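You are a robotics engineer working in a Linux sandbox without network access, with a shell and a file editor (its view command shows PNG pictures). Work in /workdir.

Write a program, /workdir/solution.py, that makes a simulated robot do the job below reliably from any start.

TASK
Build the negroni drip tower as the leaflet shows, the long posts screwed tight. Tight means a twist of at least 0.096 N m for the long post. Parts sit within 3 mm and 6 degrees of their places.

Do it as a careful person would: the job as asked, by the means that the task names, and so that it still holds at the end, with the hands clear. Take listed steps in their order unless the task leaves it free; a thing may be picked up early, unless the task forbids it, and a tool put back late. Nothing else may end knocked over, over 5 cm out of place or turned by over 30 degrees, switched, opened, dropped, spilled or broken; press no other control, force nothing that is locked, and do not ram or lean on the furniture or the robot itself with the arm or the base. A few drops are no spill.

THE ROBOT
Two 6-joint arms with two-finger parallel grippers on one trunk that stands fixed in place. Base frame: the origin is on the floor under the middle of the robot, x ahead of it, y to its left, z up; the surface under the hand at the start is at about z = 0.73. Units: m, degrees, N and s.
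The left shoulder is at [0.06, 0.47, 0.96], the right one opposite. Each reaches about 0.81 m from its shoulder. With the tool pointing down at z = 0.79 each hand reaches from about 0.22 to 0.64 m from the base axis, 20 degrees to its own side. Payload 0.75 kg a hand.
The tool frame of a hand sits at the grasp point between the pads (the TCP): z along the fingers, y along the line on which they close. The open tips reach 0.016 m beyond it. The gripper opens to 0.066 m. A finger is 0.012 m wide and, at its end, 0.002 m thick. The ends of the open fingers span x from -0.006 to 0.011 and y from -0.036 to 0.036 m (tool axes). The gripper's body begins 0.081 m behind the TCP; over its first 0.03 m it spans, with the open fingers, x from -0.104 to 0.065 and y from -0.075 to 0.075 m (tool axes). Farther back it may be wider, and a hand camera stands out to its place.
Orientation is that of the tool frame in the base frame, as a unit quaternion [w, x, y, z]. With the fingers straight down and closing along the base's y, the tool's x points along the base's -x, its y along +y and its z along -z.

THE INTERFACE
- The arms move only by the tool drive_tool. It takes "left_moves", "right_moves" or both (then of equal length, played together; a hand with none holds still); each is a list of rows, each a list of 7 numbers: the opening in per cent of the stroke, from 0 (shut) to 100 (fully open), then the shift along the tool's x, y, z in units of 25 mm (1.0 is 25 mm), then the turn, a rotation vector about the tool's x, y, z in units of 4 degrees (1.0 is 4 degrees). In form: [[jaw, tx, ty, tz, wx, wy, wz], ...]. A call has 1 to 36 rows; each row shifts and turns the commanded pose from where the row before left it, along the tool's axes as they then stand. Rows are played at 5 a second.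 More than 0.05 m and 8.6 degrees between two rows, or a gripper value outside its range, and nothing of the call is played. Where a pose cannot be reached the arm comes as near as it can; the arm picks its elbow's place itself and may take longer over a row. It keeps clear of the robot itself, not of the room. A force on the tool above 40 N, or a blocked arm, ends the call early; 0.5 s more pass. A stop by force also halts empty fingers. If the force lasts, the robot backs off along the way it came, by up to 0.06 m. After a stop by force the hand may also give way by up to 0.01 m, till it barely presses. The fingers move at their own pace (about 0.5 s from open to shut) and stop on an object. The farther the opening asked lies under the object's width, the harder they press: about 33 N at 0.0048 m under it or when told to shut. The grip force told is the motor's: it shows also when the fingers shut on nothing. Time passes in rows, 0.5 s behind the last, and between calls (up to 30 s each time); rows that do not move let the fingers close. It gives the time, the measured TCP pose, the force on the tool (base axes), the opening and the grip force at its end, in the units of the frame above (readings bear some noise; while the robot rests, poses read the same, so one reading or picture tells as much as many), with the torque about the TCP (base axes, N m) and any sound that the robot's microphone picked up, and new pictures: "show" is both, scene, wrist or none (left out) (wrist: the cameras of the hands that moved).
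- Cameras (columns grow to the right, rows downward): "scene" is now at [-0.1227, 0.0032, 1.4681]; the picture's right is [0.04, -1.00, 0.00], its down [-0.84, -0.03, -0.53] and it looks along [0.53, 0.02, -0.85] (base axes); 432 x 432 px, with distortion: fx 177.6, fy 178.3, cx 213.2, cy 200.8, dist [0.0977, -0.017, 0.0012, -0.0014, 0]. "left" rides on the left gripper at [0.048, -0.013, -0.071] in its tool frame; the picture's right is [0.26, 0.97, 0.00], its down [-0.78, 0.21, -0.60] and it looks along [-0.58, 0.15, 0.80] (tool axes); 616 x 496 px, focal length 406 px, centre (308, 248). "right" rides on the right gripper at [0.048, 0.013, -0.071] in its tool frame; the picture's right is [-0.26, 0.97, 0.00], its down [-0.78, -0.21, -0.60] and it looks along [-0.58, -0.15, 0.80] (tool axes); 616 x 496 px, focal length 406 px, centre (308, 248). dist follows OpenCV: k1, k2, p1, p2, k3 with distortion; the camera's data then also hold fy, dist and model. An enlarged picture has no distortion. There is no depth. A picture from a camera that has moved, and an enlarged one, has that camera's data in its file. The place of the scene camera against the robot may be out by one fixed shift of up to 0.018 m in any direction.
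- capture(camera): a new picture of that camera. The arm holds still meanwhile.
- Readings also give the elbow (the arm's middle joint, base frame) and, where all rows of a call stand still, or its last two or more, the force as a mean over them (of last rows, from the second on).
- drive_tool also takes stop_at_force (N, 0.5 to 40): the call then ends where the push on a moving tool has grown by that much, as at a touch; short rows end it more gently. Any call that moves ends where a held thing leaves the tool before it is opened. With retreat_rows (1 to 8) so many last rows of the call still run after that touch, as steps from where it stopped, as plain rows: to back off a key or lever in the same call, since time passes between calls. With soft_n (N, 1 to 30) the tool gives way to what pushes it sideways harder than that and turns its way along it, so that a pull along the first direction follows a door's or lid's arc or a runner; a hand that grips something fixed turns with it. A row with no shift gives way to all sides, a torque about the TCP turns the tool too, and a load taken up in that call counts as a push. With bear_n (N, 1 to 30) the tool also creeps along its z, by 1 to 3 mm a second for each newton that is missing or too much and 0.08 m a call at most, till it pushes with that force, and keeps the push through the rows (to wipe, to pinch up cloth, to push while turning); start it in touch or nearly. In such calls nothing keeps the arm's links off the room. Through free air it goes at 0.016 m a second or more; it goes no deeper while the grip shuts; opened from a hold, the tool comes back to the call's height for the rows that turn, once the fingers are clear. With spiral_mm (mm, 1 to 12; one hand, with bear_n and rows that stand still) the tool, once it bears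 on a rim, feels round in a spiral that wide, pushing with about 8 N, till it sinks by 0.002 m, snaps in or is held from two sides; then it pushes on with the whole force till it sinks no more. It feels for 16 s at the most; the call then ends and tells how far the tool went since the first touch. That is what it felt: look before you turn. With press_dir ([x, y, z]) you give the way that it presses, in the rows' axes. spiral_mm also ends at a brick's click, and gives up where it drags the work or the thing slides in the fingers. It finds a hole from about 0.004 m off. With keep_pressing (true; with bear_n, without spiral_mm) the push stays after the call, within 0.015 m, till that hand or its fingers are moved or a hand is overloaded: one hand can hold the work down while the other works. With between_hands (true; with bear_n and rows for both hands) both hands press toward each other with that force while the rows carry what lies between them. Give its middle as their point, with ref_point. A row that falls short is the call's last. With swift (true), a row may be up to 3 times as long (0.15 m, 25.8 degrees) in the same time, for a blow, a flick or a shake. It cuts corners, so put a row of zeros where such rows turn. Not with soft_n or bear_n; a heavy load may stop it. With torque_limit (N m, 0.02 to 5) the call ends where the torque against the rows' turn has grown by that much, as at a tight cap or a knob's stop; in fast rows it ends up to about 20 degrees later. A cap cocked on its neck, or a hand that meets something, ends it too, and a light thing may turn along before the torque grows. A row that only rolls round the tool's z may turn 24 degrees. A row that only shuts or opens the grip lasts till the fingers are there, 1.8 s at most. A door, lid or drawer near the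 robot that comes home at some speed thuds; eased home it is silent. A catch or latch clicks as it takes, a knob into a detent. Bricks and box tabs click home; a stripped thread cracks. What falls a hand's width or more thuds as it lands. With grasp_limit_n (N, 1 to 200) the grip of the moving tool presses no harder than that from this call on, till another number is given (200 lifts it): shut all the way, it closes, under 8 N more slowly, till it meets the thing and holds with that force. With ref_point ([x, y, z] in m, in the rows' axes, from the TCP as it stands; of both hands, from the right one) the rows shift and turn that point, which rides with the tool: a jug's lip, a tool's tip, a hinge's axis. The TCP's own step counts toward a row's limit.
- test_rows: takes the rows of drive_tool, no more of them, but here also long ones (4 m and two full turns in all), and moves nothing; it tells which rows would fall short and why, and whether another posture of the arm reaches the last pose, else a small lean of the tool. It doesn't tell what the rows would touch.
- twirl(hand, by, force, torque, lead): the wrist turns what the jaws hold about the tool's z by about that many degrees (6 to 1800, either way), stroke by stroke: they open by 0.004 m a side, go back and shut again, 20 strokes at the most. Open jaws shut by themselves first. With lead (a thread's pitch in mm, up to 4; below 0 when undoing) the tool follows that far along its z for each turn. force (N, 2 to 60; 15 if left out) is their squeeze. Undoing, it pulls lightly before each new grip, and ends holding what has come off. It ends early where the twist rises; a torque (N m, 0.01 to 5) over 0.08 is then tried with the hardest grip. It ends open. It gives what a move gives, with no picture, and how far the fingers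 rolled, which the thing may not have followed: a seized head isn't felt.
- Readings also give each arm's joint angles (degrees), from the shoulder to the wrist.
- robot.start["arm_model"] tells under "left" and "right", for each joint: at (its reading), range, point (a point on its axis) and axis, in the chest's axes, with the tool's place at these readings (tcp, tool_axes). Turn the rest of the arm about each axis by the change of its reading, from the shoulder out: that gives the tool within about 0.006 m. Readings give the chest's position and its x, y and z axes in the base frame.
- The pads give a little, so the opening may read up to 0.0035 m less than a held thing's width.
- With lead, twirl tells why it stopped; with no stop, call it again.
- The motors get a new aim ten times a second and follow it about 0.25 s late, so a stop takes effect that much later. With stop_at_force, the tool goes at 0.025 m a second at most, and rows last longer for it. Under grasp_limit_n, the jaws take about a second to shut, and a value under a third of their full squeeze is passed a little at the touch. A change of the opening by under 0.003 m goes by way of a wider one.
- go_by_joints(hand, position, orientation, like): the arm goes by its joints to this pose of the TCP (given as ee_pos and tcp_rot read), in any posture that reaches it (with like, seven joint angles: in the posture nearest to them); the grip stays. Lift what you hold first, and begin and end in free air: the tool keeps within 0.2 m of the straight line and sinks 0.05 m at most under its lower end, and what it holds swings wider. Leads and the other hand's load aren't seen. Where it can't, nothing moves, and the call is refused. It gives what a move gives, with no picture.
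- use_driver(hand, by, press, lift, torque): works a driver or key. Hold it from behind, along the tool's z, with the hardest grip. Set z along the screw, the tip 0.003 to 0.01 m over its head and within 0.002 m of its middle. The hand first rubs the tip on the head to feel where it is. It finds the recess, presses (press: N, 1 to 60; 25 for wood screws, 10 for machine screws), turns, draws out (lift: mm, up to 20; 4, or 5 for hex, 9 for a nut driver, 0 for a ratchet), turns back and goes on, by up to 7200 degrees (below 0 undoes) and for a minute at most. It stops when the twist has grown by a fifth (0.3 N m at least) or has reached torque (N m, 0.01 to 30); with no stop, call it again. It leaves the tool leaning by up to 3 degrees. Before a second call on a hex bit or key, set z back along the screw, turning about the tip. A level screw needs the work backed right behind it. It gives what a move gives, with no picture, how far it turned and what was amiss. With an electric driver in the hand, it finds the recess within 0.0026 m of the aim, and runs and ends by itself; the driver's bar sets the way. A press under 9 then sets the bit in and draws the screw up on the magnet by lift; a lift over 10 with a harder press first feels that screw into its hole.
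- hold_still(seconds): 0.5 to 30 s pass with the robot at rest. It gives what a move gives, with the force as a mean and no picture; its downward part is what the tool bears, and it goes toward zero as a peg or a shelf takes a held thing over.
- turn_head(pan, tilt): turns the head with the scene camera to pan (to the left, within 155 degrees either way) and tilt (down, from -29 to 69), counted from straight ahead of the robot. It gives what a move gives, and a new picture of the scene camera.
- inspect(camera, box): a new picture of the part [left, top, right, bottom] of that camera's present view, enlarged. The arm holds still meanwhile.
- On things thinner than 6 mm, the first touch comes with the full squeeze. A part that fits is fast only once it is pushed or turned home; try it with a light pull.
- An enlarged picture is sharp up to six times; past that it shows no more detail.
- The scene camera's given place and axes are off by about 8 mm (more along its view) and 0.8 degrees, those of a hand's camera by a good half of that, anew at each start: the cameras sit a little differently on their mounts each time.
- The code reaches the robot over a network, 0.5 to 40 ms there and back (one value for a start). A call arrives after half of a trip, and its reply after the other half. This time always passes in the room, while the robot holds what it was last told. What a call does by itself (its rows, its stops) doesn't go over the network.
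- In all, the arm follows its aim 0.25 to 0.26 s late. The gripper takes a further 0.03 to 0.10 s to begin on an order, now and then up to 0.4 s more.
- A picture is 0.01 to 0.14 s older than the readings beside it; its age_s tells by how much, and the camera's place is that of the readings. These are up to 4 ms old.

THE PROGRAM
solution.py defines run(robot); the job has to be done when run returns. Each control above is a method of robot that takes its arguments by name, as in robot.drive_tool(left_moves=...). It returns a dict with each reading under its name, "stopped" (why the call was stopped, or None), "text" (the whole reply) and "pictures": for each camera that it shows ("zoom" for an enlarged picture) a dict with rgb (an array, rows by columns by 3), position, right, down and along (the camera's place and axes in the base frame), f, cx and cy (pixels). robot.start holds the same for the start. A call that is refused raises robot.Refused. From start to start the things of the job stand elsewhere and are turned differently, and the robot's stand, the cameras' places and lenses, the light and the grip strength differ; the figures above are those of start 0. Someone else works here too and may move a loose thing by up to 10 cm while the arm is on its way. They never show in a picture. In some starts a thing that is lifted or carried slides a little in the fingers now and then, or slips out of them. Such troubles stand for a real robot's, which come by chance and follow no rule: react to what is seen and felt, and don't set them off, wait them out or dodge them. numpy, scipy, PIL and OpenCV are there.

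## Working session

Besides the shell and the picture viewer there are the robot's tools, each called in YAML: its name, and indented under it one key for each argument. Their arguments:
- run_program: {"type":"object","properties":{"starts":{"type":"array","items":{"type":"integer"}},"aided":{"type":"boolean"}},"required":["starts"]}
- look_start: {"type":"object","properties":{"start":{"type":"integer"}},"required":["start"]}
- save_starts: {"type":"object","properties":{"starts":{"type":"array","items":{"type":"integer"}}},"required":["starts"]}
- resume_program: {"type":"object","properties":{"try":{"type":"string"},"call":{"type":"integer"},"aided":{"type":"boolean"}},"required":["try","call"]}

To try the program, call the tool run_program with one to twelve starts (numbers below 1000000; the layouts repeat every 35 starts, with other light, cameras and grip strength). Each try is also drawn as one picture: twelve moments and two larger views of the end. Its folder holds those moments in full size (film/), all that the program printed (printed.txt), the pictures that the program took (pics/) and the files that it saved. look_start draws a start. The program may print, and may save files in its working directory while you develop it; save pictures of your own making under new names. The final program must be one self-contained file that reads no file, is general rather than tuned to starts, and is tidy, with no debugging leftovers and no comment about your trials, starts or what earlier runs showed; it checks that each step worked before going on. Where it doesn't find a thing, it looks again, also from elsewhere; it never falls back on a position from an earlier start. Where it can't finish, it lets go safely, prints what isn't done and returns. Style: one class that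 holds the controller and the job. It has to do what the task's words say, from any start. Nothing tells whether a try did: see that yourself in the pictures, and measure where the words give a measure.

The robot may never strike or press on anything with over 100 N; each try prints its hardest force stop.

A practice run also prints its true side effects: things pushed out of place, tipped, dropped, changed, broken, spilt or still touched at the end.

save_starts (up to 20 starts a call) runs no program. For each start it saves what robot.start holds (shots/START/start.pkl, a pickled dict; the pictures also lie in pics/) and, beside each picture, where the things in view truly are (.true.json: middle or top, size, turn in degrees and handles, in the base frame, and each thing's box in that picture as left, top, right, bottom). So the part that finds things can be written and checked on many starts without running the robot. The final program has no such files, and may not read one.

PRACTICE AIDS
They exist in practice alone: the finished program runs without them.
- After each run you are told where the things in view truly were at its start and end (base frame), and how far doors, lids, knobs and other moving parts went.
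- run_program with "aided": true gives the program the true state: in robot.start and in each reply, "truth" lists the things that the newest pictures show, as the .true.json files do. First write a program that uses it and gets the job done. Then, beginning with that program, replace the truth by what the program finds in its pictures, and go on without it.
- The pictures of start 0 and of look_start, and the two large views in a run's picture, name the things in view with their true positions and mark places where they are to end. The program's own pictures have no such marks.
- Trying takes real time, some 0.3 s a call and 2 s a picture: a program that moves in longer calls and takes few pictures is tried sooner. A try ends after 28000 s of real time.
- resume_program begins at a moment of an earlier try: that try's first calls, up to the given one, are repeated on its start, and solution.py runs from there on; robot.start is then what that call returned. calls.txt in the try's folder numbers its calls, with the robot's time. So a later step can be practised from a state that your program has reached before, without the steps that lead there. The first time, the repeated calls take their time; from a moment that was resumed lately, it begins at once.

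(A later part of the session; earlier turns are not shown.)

```bash
cd /workdir && cat src/c_motion.py src/d_hands.py
```

```text
    # ------------------------------------------------------------ moving the arms

    def joints_at(self, hand, tool):
        """The joint readings at which the tool truly has this pose."""
        arm = self.arms[hand]
        plain = shift(*-self.mean[arm.stand]) @ tool @ inverse(nudge(self.mean[arm.jitter]))
        return joints_for(hand, plain) - self.mean[arm.offsets]

    def lag(self, hand, q):
        arm = self.arms[hand]
        return (joint_lag(q) + arm.bias)[arm.way, range(6)]

    def lose_command(self, hand):
        """After the robot has moved a hand by itself, its command is only roughly known."""
        arm = self.arms[hand]
        arm.exact, arm.command = False, links(hand, arm.q - self.lag(hand, arm.q))[-1]

    def renew_command(self, hand):
        """Makes the command known exactly again, without much of a move."""
        arm = self.arms[hand]
        command = links(hand, arm.q - self.lag(hand, arm.q))[-1]
        self.take(self.robot.go_by_joints(
            hand=hand, position=list(command[:3, 3] / 1000), like=list(np.insert(arm.q / DEG, 2, 0)),
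            orientation=list(np.roll(Rotation.from_matrix(command[:3, :3]).as_quat(), 1))))
        arm.exact, arm.command = True, command

    def drive(self, hand, commands, **options):
        """Plays commanded poses as rows. Gives the hand camera's view where one was asked for."""
        arm, views = self.arms[hand], {}
        for first in range(0, len(commands), 36):
            rows = []
            for command in commands[first:first + 36]:
                step = inverse(arm.command) @ command
                rotation = Rotation.from_matrix(step[:3, :3]).as_rotvec()
                rows.append([100 * arm.jaw / OPEN, *step[:3, 3] / 25, *rotation / (4 * DEG)])
                arm.command = command
            reply = self.robot.drive_tool(**{hand + "_moves": np.array(rows).tolist()}, **options)
            views = self.take(reply)
            if reply["stopped"]:
                self.lose_command(hand)
                raise Failure(f"the {hand} arm was stopped: {reply['stopped']}")
        return views.get(hand)

    def follow(self, hand, path, free=True):
        """Takes the joints through these readings, one a row, leading each joint by its friction."""
        arm = self.arms[hand]
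        start, turned_at, commands = arm.q, arm.q.copy(), []
        for k, q in enumerate(path):
            ahead = path[min(k + 2, len(path) - 1)] - turned_at
            arm.way = np.where(np.abs(ahead) > 0.07 * DEG, ahead > 0, arm.way)
            turned_at = np.where(arm.way, np.maximum(turned_at, q), np.minimum(turned_at, q))
            command = links(hand, q - self.lag(hand, q))[-1]
            last = commands[-1] if commands else arm.command
            count = int(max(norm(command[:3, 3] - last[:3, 3]) / 48, norm(rotation_between(last, command)) / 0.145)) + 1
            commands += [between(last, command, (n + 1) / count) for n in range(count)]
        self.fade(arm.jitter, JITTER, np.exp(-norm(path[-1] - start) / 0.4))
        self.drive(hand, commands + commands[-1:])
        if free:
            error = arm.q - path[-1]
            sliding = (np.abs(arm.q - start) > 0.15 * DEG) | (error * (2 * arm.way - 1) > 0)
            arm.bias[arm.way, range(6)] += np.where(sliding, 0.6, 0.4) * np.clip(error, -0.6 * DEG, 0.6 * DEG)
            arm.bias = np.clip(arm.bias, -0.8 * DEG, 0.8 * DEG)

    def line(self, hand, start, end, pace):
        """Joint readings along a straight line between two true poses, a pace apart."""
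        count = int(max(norm(end[:3, 3] - start[:3, 3]) / pace, norm(rotation_between(start, end)) / (0.006 * pace))) + 1
        return [self.joints_at(hand, between(start, end, (k + 1) / count)) for k in range(count)]

    def slide(self, hand, tool, pace=10.0, free=True):
        """Moves the tool in a straight line to a true pose."""
        path = self.line(hand, self.where(hand), tool, pace)
        if min(joint_room(q) for q in path) < -7 * DEG:
            raise Failure(f"the {hand} arm cannot reach")
        self.follow(hand, path, free)

    def settle(self, hand, tool, point=(0, 0, 0), tolerance=0.6, tries=4):
        """Corrects the pose till a point that rides with the tool is in its place."""
        for _ in range(tries):
            now = self.where(hand)
            error = (apply(tool, point) - apply(now, point)) * (1, 1, 0.5)
            if norm(error) < tolerance and norm(rotation_between(now, tool)) < 0.8 * DEG:
                return
            self.follow(hand, [self.joints_at(hand, tool)])

    def set_jaw(self, hand, opening):
        arm = self.arms[hand]
        arm.jaw = min(opening, OPEN)
        self.drive(hand, [arm.command] * 3)

    def hand_view(self, hand):
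        return self.drive(hand, [self.arms[hand].command], show="wrist")

    # ------------------------------------------------------------ keeping clear

    def surroundings(self, hand, but=(), parked=False):
        """Point clouds of all that this arm could hit."""
        clouds = [cloud(apply(self.where(name), self.things[name].shape.points)) for name in self.known(but)
                  if self.things[name].parent != hand]
        clouds += [cloud(stroke((PLATE_FRONT, y, PLATE_TOP), (PLATE_FRONT, y + 200, PLATE_TOP), 6)[0])
                   for y in range(-600, 600, 200)]
        for body, frame in self.bodies(OTHER[hand], PARKED if parked else None):
            corners, parts = apply(frame, body.points), np.linspace(0, 1, 9)[:, None]
            clouds.append(cloud(np.vstack([a + parts * (b - a) for a, b in itertools.combinations(corners, 2)])))
        return surround(clouds)

    def gaps(self, hand, q, jaw, around, load=(), ease=3.0):
        """Distances from the arm's bodies and its load to the table and to things near. Fingers may come closer."""
        bodies = self.bodies(hand, q, jaw)
        bodies += [(body, bodies[2][1] @ frame) for body, frame in load]
        result = []
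        for k, (body, frame) in enumerate(bodies):
            x, _, z = apply(frame, body.points).T
            over_table = np.minimum(z - TABLE, np.maximum(z - PLATE_TOP, x - PLATE_FRONT)).min()
            result += [gap + ease * (k < 2) for gap in (over_table, *body_gaps(body, frame, around))]
        return np.array(result)

    def grasp_of(self, name):
        """The pose of a held thing in its hand."""
        thing = self.things[name]
        return thing.frame @ nudge(self.mean[thing.index])

    def route(self, hand, goal, margin):
        """Joint readings to pass through, on straight joint moves, to get to the goal clear of everything."""
        arm, around = self.arms[hand], self.surroundings(hand)
        load = [(self.things[arm.held].shape.body, self.grasp_of(arm.held))] if arm.held else []
        jaw = arm.gap if arm.held else max(arm.gap, arm.jaw)
        ends = [(links(hand, q)[-1][:3, 3], self.gaps(hand, q, jaw, around, load).min()) for q in (arm.q, goal)]

        def clear(a, b):
            count = int(np.abs(b - a) @ LEVERS / 14) + 1
            for k in self.random.permutation(count):
                q = a + (b - a) * (k + 1) / count
                position = links(hand, q)[-1][:3, 3]
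                needed = min(margin, *(gap - 1.5 + 0.2 * norm(position - end) for end, gap in ends))
                if position[0] < 130 or self.gaps(hand, q, jaw, around, load).min() < needed:
                    return False
            return True

        def shortened(path):
            far = next(k for k in range(len(path) - 1, 0, -1) if k == 1 or clear(path[0], path[k]))
            return [path[far]] + (shortened(path[far:]) if far < len(path) - 1 else [])

        if clear(arm.q, goal):
            return [goal]
        for height in np.array([6, 12, 20, 30]) * DEG:
            vias = [np.clip(q + height * np.array([0, -1.3, 0.6, 0, 0.5, 0]), JOINT_LOW, JOINT_HIGH) for q in (arm.q, goal)]
            if clear(*vias) and clear(arm.q, vias[0]) and clear(vias[1], goal):
                return shortened([arm.q, *vias, goal])
        trees = [[[arm.q]], [[goal]]]
        for attempt in range(900):
            own, other = trees[attempt % 2], trees[1 - attempt % 2]
            branch = own[self.random.integers(len(own))]
            step = self.random.normal((0, -10, 8, 0, 2, 0), (12, 10, 14, 8, 10, 15)) * DEG
            via = branch[-1] + self.random.uniform(0.2, 1.2) * (step + self.random.uniform(0, 0.4) * (other[0][0] - branch[-1]))
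            via = np.clip(via, JOINT_LOW, JOINT_HIGH)
            if clear(branch[-1], via):
                own.append(branch + [via])
                nearest = min(other, key=lambda path: np.abs(path[-1] - via) @ LEVERS)
                if clear(via, nearest[-1]):
                    path = own[-1] + nearest[::-1]
                    return shortened(path[::-1] if attempt % 2 else path)
        raise Failure(f"no free way for the {hand} arm")

    def travel(self, hand, goal, margin=22.0):
        """Moves the arm through free air to these joint readings."""
        arm, path = self.arms[hand], []
        if not arm.exact:
            self.renew_command(hand)
        start = arm.q
        for via in self.route(hand, goal, margin):
            count = int(max(np.abs(via - start) @ LEVERS / 38, np.abs(via - start).max() / (5.5 * DEG))) + 2
            parts = np.linspace(0, 1, count + 1)[1:]
            path += [start + (via - start) * (part - np.sin(2 * np.pi * part) / 18) for part in parts] + [via]
            start = via
        self.follow(hand, path)

    def park(self, hand):
        if np.abs(self.arms[hand].q - PARKED).max() > 4 * DEG:
            self.travel(hand, PARKED)

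    # ------------------------------------------------------------ planning grasps

    def opening_for(self, name):
        return min(self.things[name].shape.grip[0] + 15, OPEN)

    def grasps(self, name):
        """Yields a cost, a key shared by grasps that differ only by a turn about the thing's axis, and a tool pose."""
        thing = self.things[name]
        _, lowest, top = thing.shape.grip
        tilts = (0, 10, 20, 30, 40, 50, 60, 75, 90, 105, 120) if thing.shape.round else (0, 10, 20, 30, 40)
        turns = np.arange(0, 360, 15 if thing.shape.round else 180) * DEG
        variants = [(0, 0)] if thing.shape.round else [(0, 0), (-22, 0), (22, 0), (0, 5)]
        for tilt, (along, higher) in itertools.product(sorted({*tilts, *(-t for t in tilts)}), variants):
            cos, corner = max(np.cos(tilt * DEG), 0), 5 * abs(np.sin(tilt * DEG))
            floor = lowest + higher
            depth = np.clip((top - 2 - floor - corner) / max(cos, 0.6), 4, 12 if cos > 0.5 else 7)
            height = min(floor + depth * cos + corner, top - 1) if cos > 0.4 else (floor + top) / 2
            pad = shift(0 if thing.kind == "long post" else -PAD_X, 0, depth - PAD_TIP)
            for angle in turns:
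                yield ((tilt / 28) ** 2 + (tilt > 0) + abs(along) / 12 + higher, (tilt, along, higher),
                       turn(2, angle) @ shift(along, 0, height) @ turn(1, np.pi + tilt * DEG) @ pad)

    def strain(self, hand, tool, rise):
        """How awkward it is to work at this tool pose, lift from it and draw back; with the joint readings."""
        readings = []
        for frame in (tool, shift(z=rise) @ tool, tool @ shift(z=-BACK)):
            readings.append(self.joints_at(hand, frame))
            if joint_room(readings[-1]) < 0 or np.abs(readings[-1] - readings[0]).max() > 50 * DEG:
                return np.inf, None
        q = readings[0] / DEG
        tight = max(0, 22 - min(joint_room(reading) for reading in readings) / DEG)
        return (tight / 11) ** 2 + (max(0, 60 - q[2]) / 20) ** 2 + (q[3] / 50) ** 2 + (q[5] / 130) ** 2, readings

    def crowding(self, hand, readings, jaw, around):
        gaps = [self.gaps(hand, q, jaw, around) for q in readings]
        if min(gap.min() for gap in gaps) < 4:
            return np.inf
        return sum(np.square(np.maximum(16 - gap, 0)).sum() for gap in gaps) / 70

    def plan_place(self, hand, name, grasp, goal, around):
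        """The cost of the easiest of a goal's poses for a thing held so, and that pose."""
        options = [(*self.strain(hand, frame @ grasp, goal.depth + HOVER), frame) for frame in goal.frames]
        best = np.inf, None
        for cost, readings, frame in sorted(options, key=lambda option: option[0]):
            if cost >= best[0]:
                break
            cost += self.crowding(hand, readings, self.opening_for(name), around)
            if cost < best[0]:
                best = cost, frame
        return best

    def plan_move(self, name, start, goal, most_tilt=180):
        """The best hand and grasp to take a thing from a pose to a goal; None where there is none."""
        thing, jaw = self.things[name], self.opening_for(name)
        own = surround([cloud(thing.shape.points)])
        options, best, placings = [], None, {}
        for hand, (cost, key, grasp) in itertools.product(SIDE, self.grasps(name)):
            tool = start @ grasp
            if abs(key[0]) <= most_tilt and abs(tool[2, 1]) < 0.35 and tool[2, 2] < -0.2:
                strain, readings = self.strain(hand, tool, LIFT)
                options.append((cost + strain + 10 * abs(tool[2, 1]), hand, key, grasp, readings))
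        around = {hand: self.surroundings(hand, but=[name], parked=True) for hand in SIDE}
        for cost, hand, key, grasp, readings in sorted(options, key=lambda option: option[0]):
            if cost >= (best.cost if best else np.inf):
                break
            if (hand, key) not in placings or len(goal.frames) <= 2:
                placings[hand, key] = self.plan_place(hand, name, grasp, goal, around[hand])[0]
                if min(body_gaps(body, grasp, own)[0] for body in HAND) < 4:
                    placings[hand, key] = np.inf
            cost += placings[hand, key]
            if cost < (best.cost if best else np.inf):
                cost += self.crowding(hand, readings, jaw, around[hand])
                if cost < (best.cost if best else np.inf):
                    best = Record(cost=cost, hand=hand, grasp=grasp)
        return best

    # ------------------------------------------------------------ looking

    def study(self, view, names):
        """Fits these things to a view, and then the others that it shows. Gives the support of all."""
        support = self.observe(view, names)
        return self.observe(view, self.known(but=names)) | support

    def check_grip(self, view, name):
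        """Fits a held thing, both as it was held and as if it had slid. Gives whether it has slid."""
        thing, before = self.things[name], self.saved()
        held = self.observe(view, [name])[name] or 0.0
        if held > 0.93:
            return False
        steady = self.saved()
        self.restore(before)
        self.put(name, self.grasp_of(name), SLID, thing.parent, pivot=(PAD_X, 0, 8))
        if (self.observe(view, [name])[name] or 0.0) > max(held + 0.07, 0.42):
            return True
        self.restore(steady)
        return False

    def tower(self):
        return [name for name, thing in self.things.items() if "base" in (name, thing.parent)]

    def check_tower(self, view):
        """Fits the tower, which may have crept a little."""
        self.doubt("base", [0, 0, 0.3 * DEG, 0.5, 0.5, 0])
        return self.observe(view, self.tower())

    def viewpoints(self, hand, point, distances, count):
        """Yields joint readings at which the hand's camera looks at a point, with the camera's place."""
        bearing = np.arctan2(point[1] + 470 * SIDE[hand], point[0] - 60)
        for sideways, outward, roll in self.random.normal((0, -10, 0), (22, 25, 75), (count, 3)) * DEG:
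            aim = turn(2, bearing) @ turn(0, sideways) @ turn(1, np.pi - outward) @ turn(2, roll) @ CAMERA_ON_HAND[hand]
            camera = pose(aim[:3, :3], point) @ turn(0, 9 * DEG) @ shift(z=-self.random.uniform(*distances)) @ turn(0, -9 * DEG)
            q = self.joints_at(hand, camera @ inverse(CAMERA_ON_HAND[hand]))
            if joint_room(q) > 4 * DEG and abs(q[3]) < 70 * DEG and unit(camera[:3, 3] - point)[2] > 0.45:
                yield q, camera[:3, 3]

    def visit(self, options, margin):
        """Goes to the best free one of the options (merit, hand, joint readings) and gives the view from there."""
        around = {hand: self.surroundings(hand, parked=True) for hand in SIDE}
        for _, hand, q in sorted(options, key=lambda option: -option[0]):
            if self.gaps(hand, q, OPEN, around[hand]).min() > margin + 10 and links(hand, q)[-1][0, 3] > 170:
                self.park(OTHER[hand])
                self.arms[hand].jaw = OPEN
                self.travel(hand, q, margin)
                return self.hand_view(hand)
        raise Failure("there is no free place to look from")

    def look_at(self, points, merit, name=None, distances=(185, 240)):
        """A close view of some points of a thing. The merit rates the direction from them to the camera."""
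        centre = points.mean(0)
        options = [(merit(unit(eye - centre)) - np.abs(q - self.arms[hand].q).max() / 15, hand, q, eye)
                   for hand in SIDE for q, eye in self.viewpoints(hand, centre, distances, 900)]
        options = sorted(options, key=lambda option: -option[0])[:150]
        view = self.visit([(rating - 2 * self.screened(eye, points, name)[1].mean(), hand, q)
                           for rating, hand, q, eye in options], 28)
        self.observe(view, self.boards(), least=0.6)
        return view

    def boards(self):
        return [name for name in self.known(but=["leaflet"]) if not self.things[name].shape.round]

    def calibrate(self, hand):
        """Looks at the boards from the places that tell most about the errors of the arm and its camera."""
        for _ in range(5):
            options = []
            for name in set(self.boards()) - {"shelf rest"}:
                frame, change = self.locate(name)
                centre = frame @ shift(z=self.things[name].shape.height)
                for q, _ in self.viewpoints(hand, centre[:3, 3], (200, 340), 300 if name == "base" else 120):
                    rows = adjoint(inverse(centre)) @ (change - self.locate_camera(hand, q)[1])
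                    rows /= np.array([0.4 * DEG] * 3 + [0.7] * 3)[:, None]
                    gain = np.linalg.slogdet(np.eye(6) + rows @ self.covariance @ rows.T)[1]
                    options.append((gain - np.abs(q - self.arms[hand].q).max() / 3 + (name == "base"), hand, q))
            self.study(self.visit(options, 55), self.boards())

    # ------------------------------------------------------------ picking and placing

    def pick(self, name, hand, grasp):
        """Looks at a thing from close by, grips it and lifts it."""
        arm, thing = self.arms[hand], self.things[name]
        self.park(OTHER[hand])
        arm.jaw = self.opening_for(name)
        self.travel(hand, self.joints_at(hand, self.where(name) @ grasp @ shift(z=-BACK)))
        self.doubt(name, [0, 0, 0 if thing.shape.round else 0.5 * DEG, 1.5, 1.5, 0])
        support = self.study(self.hand_view(hand), [name])[name]
        if support is not None and support < 0.42:
            raise Missing(name)
        tool = self.where(name) @ grasp
        self.slide(hand, tool @ shift(z=-0.6 * BACK))
        self.slide(hand, tool, pace=8)
        self.settle(hand, tool, tolerance=0.9, tries=3)
        self.grip(name, hand)
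        self.slide(hand, shift(z=LIFT) @ self.where(hand), pace=7, free=False)

    def grip(self, name, hand):
        """Shuts the fingers on a thing, which they centre and square between them."""
        arm, thing = self.arms[hand], self.things[name]
        self.set_jaw(hand, 0)
        if not -5 < arm.gap - thing.shape.grip[0] < 2.5:
            self.set_jaw(hand, self.opening_for(name))
            raise Missing(name)
        frame, across = inverse(self.where(hand)) @ self.where(name), np.array([0.0, 1.0, 0.0])
        pad = apply(inverse(frame), (PAD_X, 0, 8))
        touch = pad * ((0, 0, 1) if thing.shape.round else (1, 0, 1))
        side = unit(frame[1, :3] * (1, 1, 0)) if thing.shape.round else across * np.sign(frame[1, 1])
        squared = nudge([*np.cross(frame[:3, :3] @ side, across), 0, 0, 0]) @ frame
        squared[:3, 3] += apply(frame, touch) * (1, 0, 1) - apply(squared, touch)
        self.put(name, squared, IN_HAND, hand, pivot=(PAD_X, 0, 8))
        arm.held = name

    def release(self, hand, parent=None, frame=None):
        """Opens the fingers and draws the hand back. The thing is taken to rest in its parent at this pose."""
        arm, name = self.arms[hand], self.arms[hand].held
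        frame = inverse(self.where(parent)) @ self.where(name) if frame is None else frame
        self.put(name, frame, [0.4 * DEG, 0.4 * DEG, 2 * DEG, 0.6, 0.6, 0.4], parent)
        arm.held = None
        self.set_jaw(hand, self.opening_for(name))
        self.slide(hand, self.where(hand) @ shift(z=-BACK), pace=8, free=False)

    def tool_for(self, name, frame):
        """The tool pose that brings a held thing to this pose."""
        return frame @ inverse(self.grasp_of(name))

    def hover(self, name, goal):
        """Carries a held thing to just above its goal. Gives the pose it is to get, within the goal's parent."""
        hand = self.things[name].parent
        self.check_grip(self.hand_view(hand), name)
        cost, frame = self.plan_place(hand, name, inverse(self.grasp_of(name)), goal, self.surroundings(hand))
        if frame is None:
            raise Failure(f"the {name} cannot be set down as it is held")
        seat = inverse(self.where(goal.parent)) @ frame
        self.travel(hand, self.joints_at(hand, shift(z=goal.depth + HOVER) @ self.tool_for(name, frame)))
        return seat

    def lower(self, name, goal, seat, aside=(0, 0)):
        """Lines a held thing up over its seat by sight and lets it down. Gives how much too high it stays."""
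        hand = self.things[name].parent

        def tool(height):
            return self.tool_for(name, shift(*aside, height) @ self.where(goal.parent) @ seat)

        for height in (13, 7):
            view = self.hand_view(hand)
            slid = self.check_grip(view, name)
            if goal.parent:
                self.check_tower(view)
            if slid:
                self.slide(hand, tool(goal.depth + 18), pace=5)
            self.slide(hand, tool(goal.depth + height), pace=5)
            if not goal.parent:
                break
        for height in (5, 3.5, 2.5, 2) if goal.parent else ():
            tip = self.grasp_of(name)[:3, 3]
            if height < 5 and norm((apply(tool(0), tip) - self.where(name)[:3, 3])[:2]) < 0.6:
                break
            self.follow(hand, [self.joints_at(hand, tool(goal.depth + height))])
        for height in sorted({max(goal.depth - 6, -3), -3}, reverse=True):
            self.follow(hand, self.line(hand, tool(self.height_over(name, goal, seat)), tool(height), 3), free=False)
            if self.height_over(name, goal, seat) > max(height + 3, 1.5):
                break
        return self.height_over(name, goal, seat)

    def height_over(self, name, goal, seat):
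        return self.where(name)[2, 3] - (self.where(goal.parent) @ seat)[2, 3]
```

```bash
cd /workdir && cat src/e_survey.py
```

```text
    # ------------------------------------------------------------ finding things

    def panorama(self):
        """A sharp view of the whole table, put together from enlarged pictures of the scene camera."""
        for hand in SIDE:
            self.park(hand)
        lens = self.robot.turn_head(pan=0, tilt=50)["pictures"]["scene"]
        self.view_of("scene", lens)
        extent = project(Record(f=1.0, centre=0.0), self.scene.given, WORKSPACE)
        low, high = extent.min(0), extent.max(0)
        f, half, (k1, k2) = 950.0, 0.22, lens["dist"][:2]
        size = tuple(((high - low) * f).astype(int))
        total, weights = np.zeros((size[1], size[0], 3), np.float32), np.full((size[1], size[0], 1), 1e-20, np.float32)
        middles = [np.linspace(a + half, b - half, int(np.ceil((b - a - 2 * half) / (1.8 * half))) + 1)
                   for a, b in zip(low, high)]
        for middle in itertools.product(*middles):
            square = np.dot(middle, middle)
            pixel = np.array(middle) * (1 + k1 * square + k2 * square ** 2) * lens["f"] + (lens["cx"], lens["cy"])
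            reach = int(half * (1 + 2 * k1 * square) * lens["f"]) + 1
            pixel = np.clip(pixel, reach, np.array(lens["rgb"].shape[1::-1]) - reach).astype(int)
            tile = self.robot.inspect(camera="scene", box=np.r_[pixel - reach, pixel + reach].tolist())["pictures"]["zoom"]
            scale = f / tile["f"]
            warp = np.c_[scale * np.eye(2), -low * f - scale * (np.array([tile["cx"], tile["cy"]]) - 0.5)]
            window = np.outer(*(np.bartlett(count) ** 4 for count in tile["rgb"].shape[:2]))
            weight = cv2.warpAffine(window.astype(np.float32), warp, size)[..., None]
            total += weight * cv2.warpAffine(tile["rgb"], warp, size, flags=cv2.INTER_CUBIC, borderMode=cv2.BORDER_REPLICATE)
            weights += weight
        rgb = np.round(total / weights).astype(np.uint8)
        return Record(camera="scene", rgb=rgb, image=colours(rgb), f=f, centre=-low * f)

    def on_plane(self, view, pixels, height):
        """Where the sight lines of these pixels meet a level plane."""
        camera = self.locate_camera(view.camera)[0]
        rays = np.c_[(pixels - view.centre) / view.f, np.ones(len(pixels))] @ camera[:3, :3].T
        return camera[:3, 3] + rays * ((height - camera[2, 3]) / np.minimum(rays[:, 2], -1e-3))[:, None]

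    def over_table(self, points):
        """How far points lie inside the edge of the table, as far as the scene camera shows it."""
        corners = self.on_plane(*self.table_outline, TABLE)[:, :2]
        sides = ConvexHull(corners).equations
        return -(points[..., :2] @ sides[:, :2].T + sides[:, 2]).max(-1)

    def sort_colours(self, view):
        """Gives a view its material maps, less what the known things explain."""
        view.materials = material_maps(view.image)
        if view.camera == "scene":
            contours = cv2.findContours(cv2.erode((view.materials["table"] > 0.9).astype(np.uint8), np.ones((5, 5))),
                                        cv2.RETR_EXTERNAL, cv2.CHAIN_APPROX_SIMPLE)[0]
            large = np.vstack([contour for contour in contours if cv2.contourArea(contour) > 5000])
            self.table_outline = view, cv2.approxPolyDP(cv2.convexHull(large), 2, True)[:, 0]
            table = cv2.fillConvexPoly(np.zeros(view.image.shape[:2], np.float32), self.table_outline[1], 1)
            for material in ("paper", "steel", "china", "glass"):
                view.materials[material] *= table
        view.unexplained = {material: suited.copy() for material, suited in view.materials.items()}
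        for name in self.known(but=["shelf rest"]):
            if self.in_view(view, name):
                self.explain(view, name)

    def explain(self, view, name):
        """Wipes a found thing out of the maps, so that no search starts within it."""
        form = self.things[name].shape
        pixels = project(view, self.locate_camera(view.camera)[0], apply(self.where(name), form.body.points))
        outline = cv2.convexHull(np.clip(pixels, -9999, 9999).astype(np.int32))
        region = cv2.dilate(cv2.fillConvexPoly(np.zeros(view.image.shape[:2], np.uint8), outline, 1), np.ones((5, 5))) > 0
        its_own = region & (cv2.dilate(view.materials[form.material], np.ones((3, 3))) > 0.5)
        for material, suited in view.unexplained.items():
            if material == form.material or {material, form.material} <= {"dark wood", "copper", "brass", "steel"}:
                suited[region] = 0
            elif "glass" not in (material, form.material):
                suited[its_own] = 0

    def seeds(self, view, form, floor):
        """Places on the floor where the picture has much of a shape's material."""
        camera = self.locate_camera(view.camera)[0]
        xs, ys = np.meshgrid(np.arange(160, 880, 3.0), np.arange(-720, 600, 3.0))
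        points = np.stack([xs, ys, 0 * xs + floor + form.level], axis=-1)
        seen = sample(np.pad(view.unexplained[form.material], 1), project(view, camera, points) + 1)
        seen *= ((points - camera[:3, 3]) @ camera[:3, 2] > 30) & ((self.over_table(points) > 0) | (xs < 230))
        screens = [(PLATE, np.eye(4))] + ([] if self.things["leaflet"].lost else
                                          [(SHAPES["leaflet"].body, inverse(self.where("leaflet")))])
        for body, back in screens:
            seen *= ~behind(body, apply(back, camera[:3, 3]), apply(back, points.reshape(-1, 3)), 6.0).reshape(xs.shape)
        much, result = cv2.GaussianBlur(seen, (0, 0), min(form.radius / 7, 20)), []
        while len(result) < (12 if form.glass else 5) and much.max() > 0.1:
            row, column = np.unravel_index(much.argmax(), much.shape)
            result.append(points[row, column] * (1, 1, 0) + floor * UP)
            cv2.circle(much, (int(column), int(row)), int(form.radius / (4 if form.glass else 3) + 3), 0, -1)
        return result

    def sweep(self, view, name, seed, rests, colours):
        """Tries a thing in each resting pose all round a place. Gives the best score and pose."""
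        thing, camera = self.things[name], self.locate_camera(view.camera)[0]
        form, scale = thing.shape, view.f / norm(seed - camera[:3, 3])
        reach = 0.4 * form.radius + 9
        steps = np.linspace(-reach, reach, 31)
        offsets = np.array([(x, y) for x in steps for y in steps if np.hypot(x, y) <= reach], np.float32)
        middle, margin = project(view, camera, seed + form.centre * UP), 1.35 * scale * (reach + form.radius)
        low = np.maximum(middle - margin, 0).astype(int)
        high = np.minimum(middle + margin, view.image.shape[1::-1]).astype(int)
        if (high - low).min() < 12:
            return 0.0, None
        crop = np.s_[low[1]:high[1], low[0]:high[0]]
        maps = edge_maps(view.image[crop], min(scale, CLOSE_UP), 3 if form.glass else 1)
        field = np.pad(spread(maps, max(1.0, 0.9 * scale * (steps[1] - steps[0]))), ((0, 0), (1, 1), (1, 1)))
        material = np.pad(colours[form.material][crop], 1)

        def pixels_of(points):
            pixels = [project(view, camera, points + step) for step in (0, (1, 0, 0), (0, 1, 0))]
            at = pixels[0] - low + 1.5 + np.tensordot(offsets, np.array(pixels[1:]) - pixels[0], 1)
            at = np.clip(at, 0, high - low + 1).astype(int)
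            return at[..., 1], at[..., 0]

        best = 0.0, None
        for rest in rests:
            thing.frame = shift(*seed) @ rest
            colour = np.ones(1) if form.glass else material[pixels_of(apply(thing.frame, form.inside))].mean(1)
            outline = self.outline(view, name, occlusion=form.round) if colour.max() > 0.3 else None
            if outline and len(outline.points) >= (60 if form.glass else 15):
                planes = map_index(self.trace(view, outline).normals, outline.looks)
                edges = field[(planes, *pixels_of(apply(thing.frame, outline.points)))].mean(1)
                scores = 2 * edges * (0.6 + 0.4 * outline.share) * np.minimum(colour / (0.7 if form.round else 0.9), 1)
                if scores.max() > best[0]:
                    best = scores.max(), shift(*offsets[scores.argmax()]) @ thing.frame
        return best

    def nearness(self, name, frame, others):
        """The distance from a thing at this pose to the nearest of the others; below 0 where they overlap."""
        points, result = apply(frame, self.things[name].shape.points), 99.0
        for other in others:
            body, local = self.things[other].shape.body, apply(inverse(self.where(other)), points)
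            result = min(result, (local @ body.planes[:, :3].T + body.planes[:, 3]).max(1).min())
        return result

    def known(self, but=()):
        return [name for name, thing in self.things.items() if not thing.lost and name not in but]

    def lose(self, name):
        """Takes a thing as lost. Where it was last is the first place to look."""
        thing = self.things[name]
        thing.hints = [self.where(name), *thing.hints[:2]]
        self.put(name, self.where(name), np.zeros(6))
        thing.lost = True

    def accept(self, view, name, frame):
        """Takes a thing as found. Where it touches another, it may lean on it or stand on it."""
        form, hints = self.things[name].shape, self.things[name].hints
        if not form.round and hints and frame[:3, 0] @ hints[0][:3, 0] < 0:
            frame = frame @ turn(2, np.pi)
        propped = form.round and self.nearness(name, frame, self.known()) < 3
        lying = 10 * DEG < tilt_of(frame) < 170 * DEG
        lean = (5 if propped or lying else 0.2) * DEG
        spin = 8 * DEG if lying or not form.round or name == "valve" else 0
        self.put(name, frame, [lean, lean, spin, 30, 30, 9 if propped else 2 if lying else 0.2])
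        self.observe(view, [name], least=0, most=2.5 + form.radius / 40)
        if name in ("chamber", "reservoir") and lying:
            self.tell_ends(view, name)
        self.explain(view, name)

    def tell_ends(self, view, name):
        """Turns a lying glass end for end where need be: from the side, its shoulder is darker than its mouth."""
        frame, camera = self.where(name), self.locate_camera(view.camera)[0]
        mouth, shoulder = self.things[name].shape.pieces[0].rims[:2]
        eye = apply(inverse(frame), camera[:3, 3]) - UP * (mouth[1] + shoulder[1]) / 2

        def darkness(radius, height, _):
            points = ring(radius, height, 2)[0]
            points = points[points @ unit(eye * (1, 1, 0)) > 10] + np.arange(-5, 5.1, 0.5)[:, None, None] * UP
            across = sample(view.image[..., 0], project(view, camera, apply(frame, points)))
            return np.median(np.median(across, axis=0) - across.min(0))

        if view.camera in SIDE and abs(unit(eye)[2]) < 0.26 and darkness(*mouth) > 1.3 * darkness(*shoulder):
            self.put(name, frame @ shift(z=mouth[1] + shoulder[1]) @ turn(0, np.pi), [2 * DEG] * 3 + [2] * 3)
            self.observe(view, [name], least=0)

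    def candidates(self, view, name, wanted, near):
        """Scores and poses for a lost thing: near a given pose, else where it has been and anywhere in the view."""
        form = self.things[name].shape
        yaws = {"leaflet": range(-126, -54, 3), "long block": range(0, 360, 3), "valve": range(0, 360, 10)}.get(
            name, [0] if form.round else range(0, 180, 3))
        finds, seeds = [], []
        self.forget(self.things[name].index, np.zeros(6))
        for hint in self.things[name].hints if near is None else [near]:
            seeds.append(apply(hint, form.centre) * (1, 1, 0) + TABLE * UP)
            foot = seeds[-1] * (1, 1, 0) + UP * apply(hint, form.points)[:, 2].min()
            rests = [shift(*-foot) @ hint @ turn(2, spin * DEG) for spin in (yaws if form.round else range(-12, 13, 3))]
            finds.append(self.sweep(view, name, foot, rests, view.materials))
        if near is None:
            seeds += self.seeds(view, form, TABLE + (RAIL if name in SHELVES and not seeds else 0))
        colours = view.unexplained if near is None else view.materials
        finds += [self.sweep(view, name, seed, [resting(form, 0, yaw * DEG) for yaw in yaws], colours) for seed in seeds]
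        if form.round and sum(score > 0.8 for score, _ in finds) < wanted:
            rests = [resting(form, tilt, yaw * DEG) for tilt in leanings(form.pieces[0].profile)
                     for yaw in range(0, 360, 12 if tilt < 3 else 360)]
            finds += [self.sweep(view, name, seed, rests, colours) for seed in seeds]
        least = 0.27 if (form.glass or name == "leaflet") and view.camera == "scene" else 0.38
        return [(score * (1 if tilt_of(frame) < 0.2 else 0.85 if name in TIPPY else 0.55), form, frame)
                for score, frame in finds if score > least]

    def find(self, view, names, near=None):
        """Looks for those of these things that are lost, and accepts the clearest finds first."""
        lost, finds = [name for name in names if self.things[name].lost], []
        for name in lost:
            twins = [other for other in lost if self.things[other].kind == self.things[name].kind]
            if name == twins[0] or self.things[name].hints:
                finds += self.candidates(view, name, len(twins), near)
        for score, form, frame in sorted(finds, key=lambda entry: -entry[0]):
            name = next((name for name in lost if self.things[name].lost and self.things[name].shape is form), None)
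            rivals = [other for other in self.known() if other in lost or self.things[other].shape is form
                      or self.things[other].shape.glass and form.glass]
            if name and self.nearness(name, frame, rivals) > -7:
                self.accept(view, name, frame)
                self.things[name].score = score

    def find_posts(self, view):
        """Tries the posts in the rack, both ways round."""
        before, options = self.saved(), []
        for way in (1, -1):
            self.restore(before)
            for name, (x, z) in RACKED.items():
                self.put(name, self.where("rack") @ shift(way * x, 0, z), [0.3 * DEG, 0.3 * DEG, 0, 2, 2, 0.2])
            support = {name: self.observe(view, [name], least=0.6)[name] or 0.0 for name in RACKED}
            options.append((sum(support.values()), support, self.saved()))
        _, support, state = max(options, key=lambda option: option[0])
        self.restore(state)
        for name in RACKED:
            if support[name] < 0.6:
                self.lose(name)
            else:
                self.explain(view, name)

    def find_all(self, view):
        """Looks for everything that is lost in one view, from the large things to the small."""
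        unracked = self.things["rack"].lost
        self.find(view, ["leaflet"])
        self.find(view, ["base", *SHELVES, "rack", "long block"])
        if unracked and not self.things["rack"].lost:
            self.find_posts(view)
        for names in (["small block"], [*RACKED], ["spreader", "basket", "lid", "funnel", "valve", "finial 1", "finial 2"],
                      ["flask", "chamber", "reservoir"]):
            self.find(view, names)
        if self.things["shelf rest"].lost and not any(self.things[name].lost for name in SHELVES):
            dark, pale = (self.where(name) for name in SHELVES)
            middle = (dark[:3, 3] + pale[:3, 3]) / 2 - RAIL * UP
            self.put("shelf rest", pose(dark[:3, :3], middle), [0, 0, 2 * DEG, 8, 8, 0.2])
            self.observe(view, ["shelf rest"], most=4)

    def examine(self, name):
        """Finds a loose part afresh from close by, till two views agree on its pose. Else it is lost again."""
        thing, form, last_way = self.things[name], self.things[name].shape, -UP
        for _ in range(4):
            before = self.where(name)
            lying = tilt_of(before) > 70 * DEG
            best_angle = np.pi / 2 if lying else (40 if form.glass else 20 if name == "valve" else 30) * DEG

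            def merit(way):
                return 0.3 * way[2] - abs(np.arccos(way @ before[:3, 2]) - best_angle) - max(0, 0.35 - norm(way - last_way))

            view = self.look_at(apply(before, form.inside[:12]), merit, name)
            last_way = unit(self.locate_camera(view.camera)[0][:3, 3] - before[:3, 3])
            thing.lost = True
            self.sort_colours(view)
            self.find(view, [name], near=before)
            if thing.lost:
                return
            change = inverse(before) @ self.where(name)
            knob_stays = name != "valve" or abs(yaw_of(change)) < 12 * DEG
            if norm(apply(change, form.centre) - form.centre) < 5 and tilt_of(change) < 8 * DEG and knob_stays:
                return

    def find_label(self):
        """Finds out which of the base's long sides bears the brass label."""
        contrast = {}
        for side in (-1, 1):
            points = apply(self.where("base"), [(x, 60 * side, z) for x in range(-60, 61, 3) for z in (10, 13, 16)])
            way = self.where("base")[:3, :3] @ unit(np.array([0, side, 1.0]))
            view = self.look_at(points, lambda toward: -norm(toward - way), "base")
            camera, along = self.locate_camera(view.camera)[0], np.abs(np.repeat(range(-60, 61, 3), 3))
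            seen = ~np.any(self.hidden(view, camera[:3, 3], points, "base"), axis=0)
            yellow = sample(view.image[..., 2] - view.image[..., 1], project(view, camera, points)[None])[0]
            middle, ends = yellow[seen & (along <= 30)], yellow[seen & (along > 41)]
            contrast[side] = np.median(middle) - np.median(ends) if min(len(middle), len(ends)) > 8 else 0.22
            if contrast[side] > 0.35:
                break
        self.label_side = max(contrast, key=contrast.get)

    def missing(self):
        return [name for name in ("base", *SEATS) if self.things[name].lost]

    def scan(self):
        """Searches the table with the hands' cameras, first where the lost things were last."""
        places = [np.array([x, y, TABLE]) for x in (250, 450, 620) for y in range(-510, 400, 170)]
        hints = [hint[:3, 3] for name in self.missing() for hint in self.things[name].hints[:1]]
        for place in sorted(places, key=lambda place: min([norm(place - hint) for hint in hints], default=place[0])):
            lost = self.missing()
            if not lost:
                return
            view = self.look_at(place[None] + 30 * UP, lambda way: -abs(way[2] - 0.87), distances=(270, 320))
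            self.sort_colours(view)
            self.find_all(view)
            self.examine_all(lost)

    def examine_all(self, names):
        for name in sorted(names, key=lambda name: self.where(name)[1, 3]):
            thing = self.things[name]
            racked = name in RACKED and tilt_of(self.where(name)) < 3 * DEG and self.nearness(name, self.where(name), ["rack"]) < 3
            if not thing.lost and thing.shape.round and not racked:
                self.examine(name)

    def survey(self):
        """Checks that all loose things are where they were, and finds those that are not."""
        view = self.panorama()
        for name in self.known(but=FIXTURES):
            thing = self.things[name]
            if thing.parent is None and self.outline(view, name).share > 0.6:
                if (self.observe(view, [name], least=0.9)[name] or 0.0) < (0.2 if thing.shape.glass else 0.4):
                    self.lose(name)
        self.sort_colours(view)
        for _ in range(2):
            lost = self.missing()
            self.find_all(view)
            if not self.calibrated and not self.things["base"].lost:
                for hand in SIDE:
                    self.calibrate(hand)
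                self.calibrated = True
            self.examine_all(lost)
        self.scan()
        if self.missing():
            raise Failure("not found: " + ", ".join(self.missing()))
```

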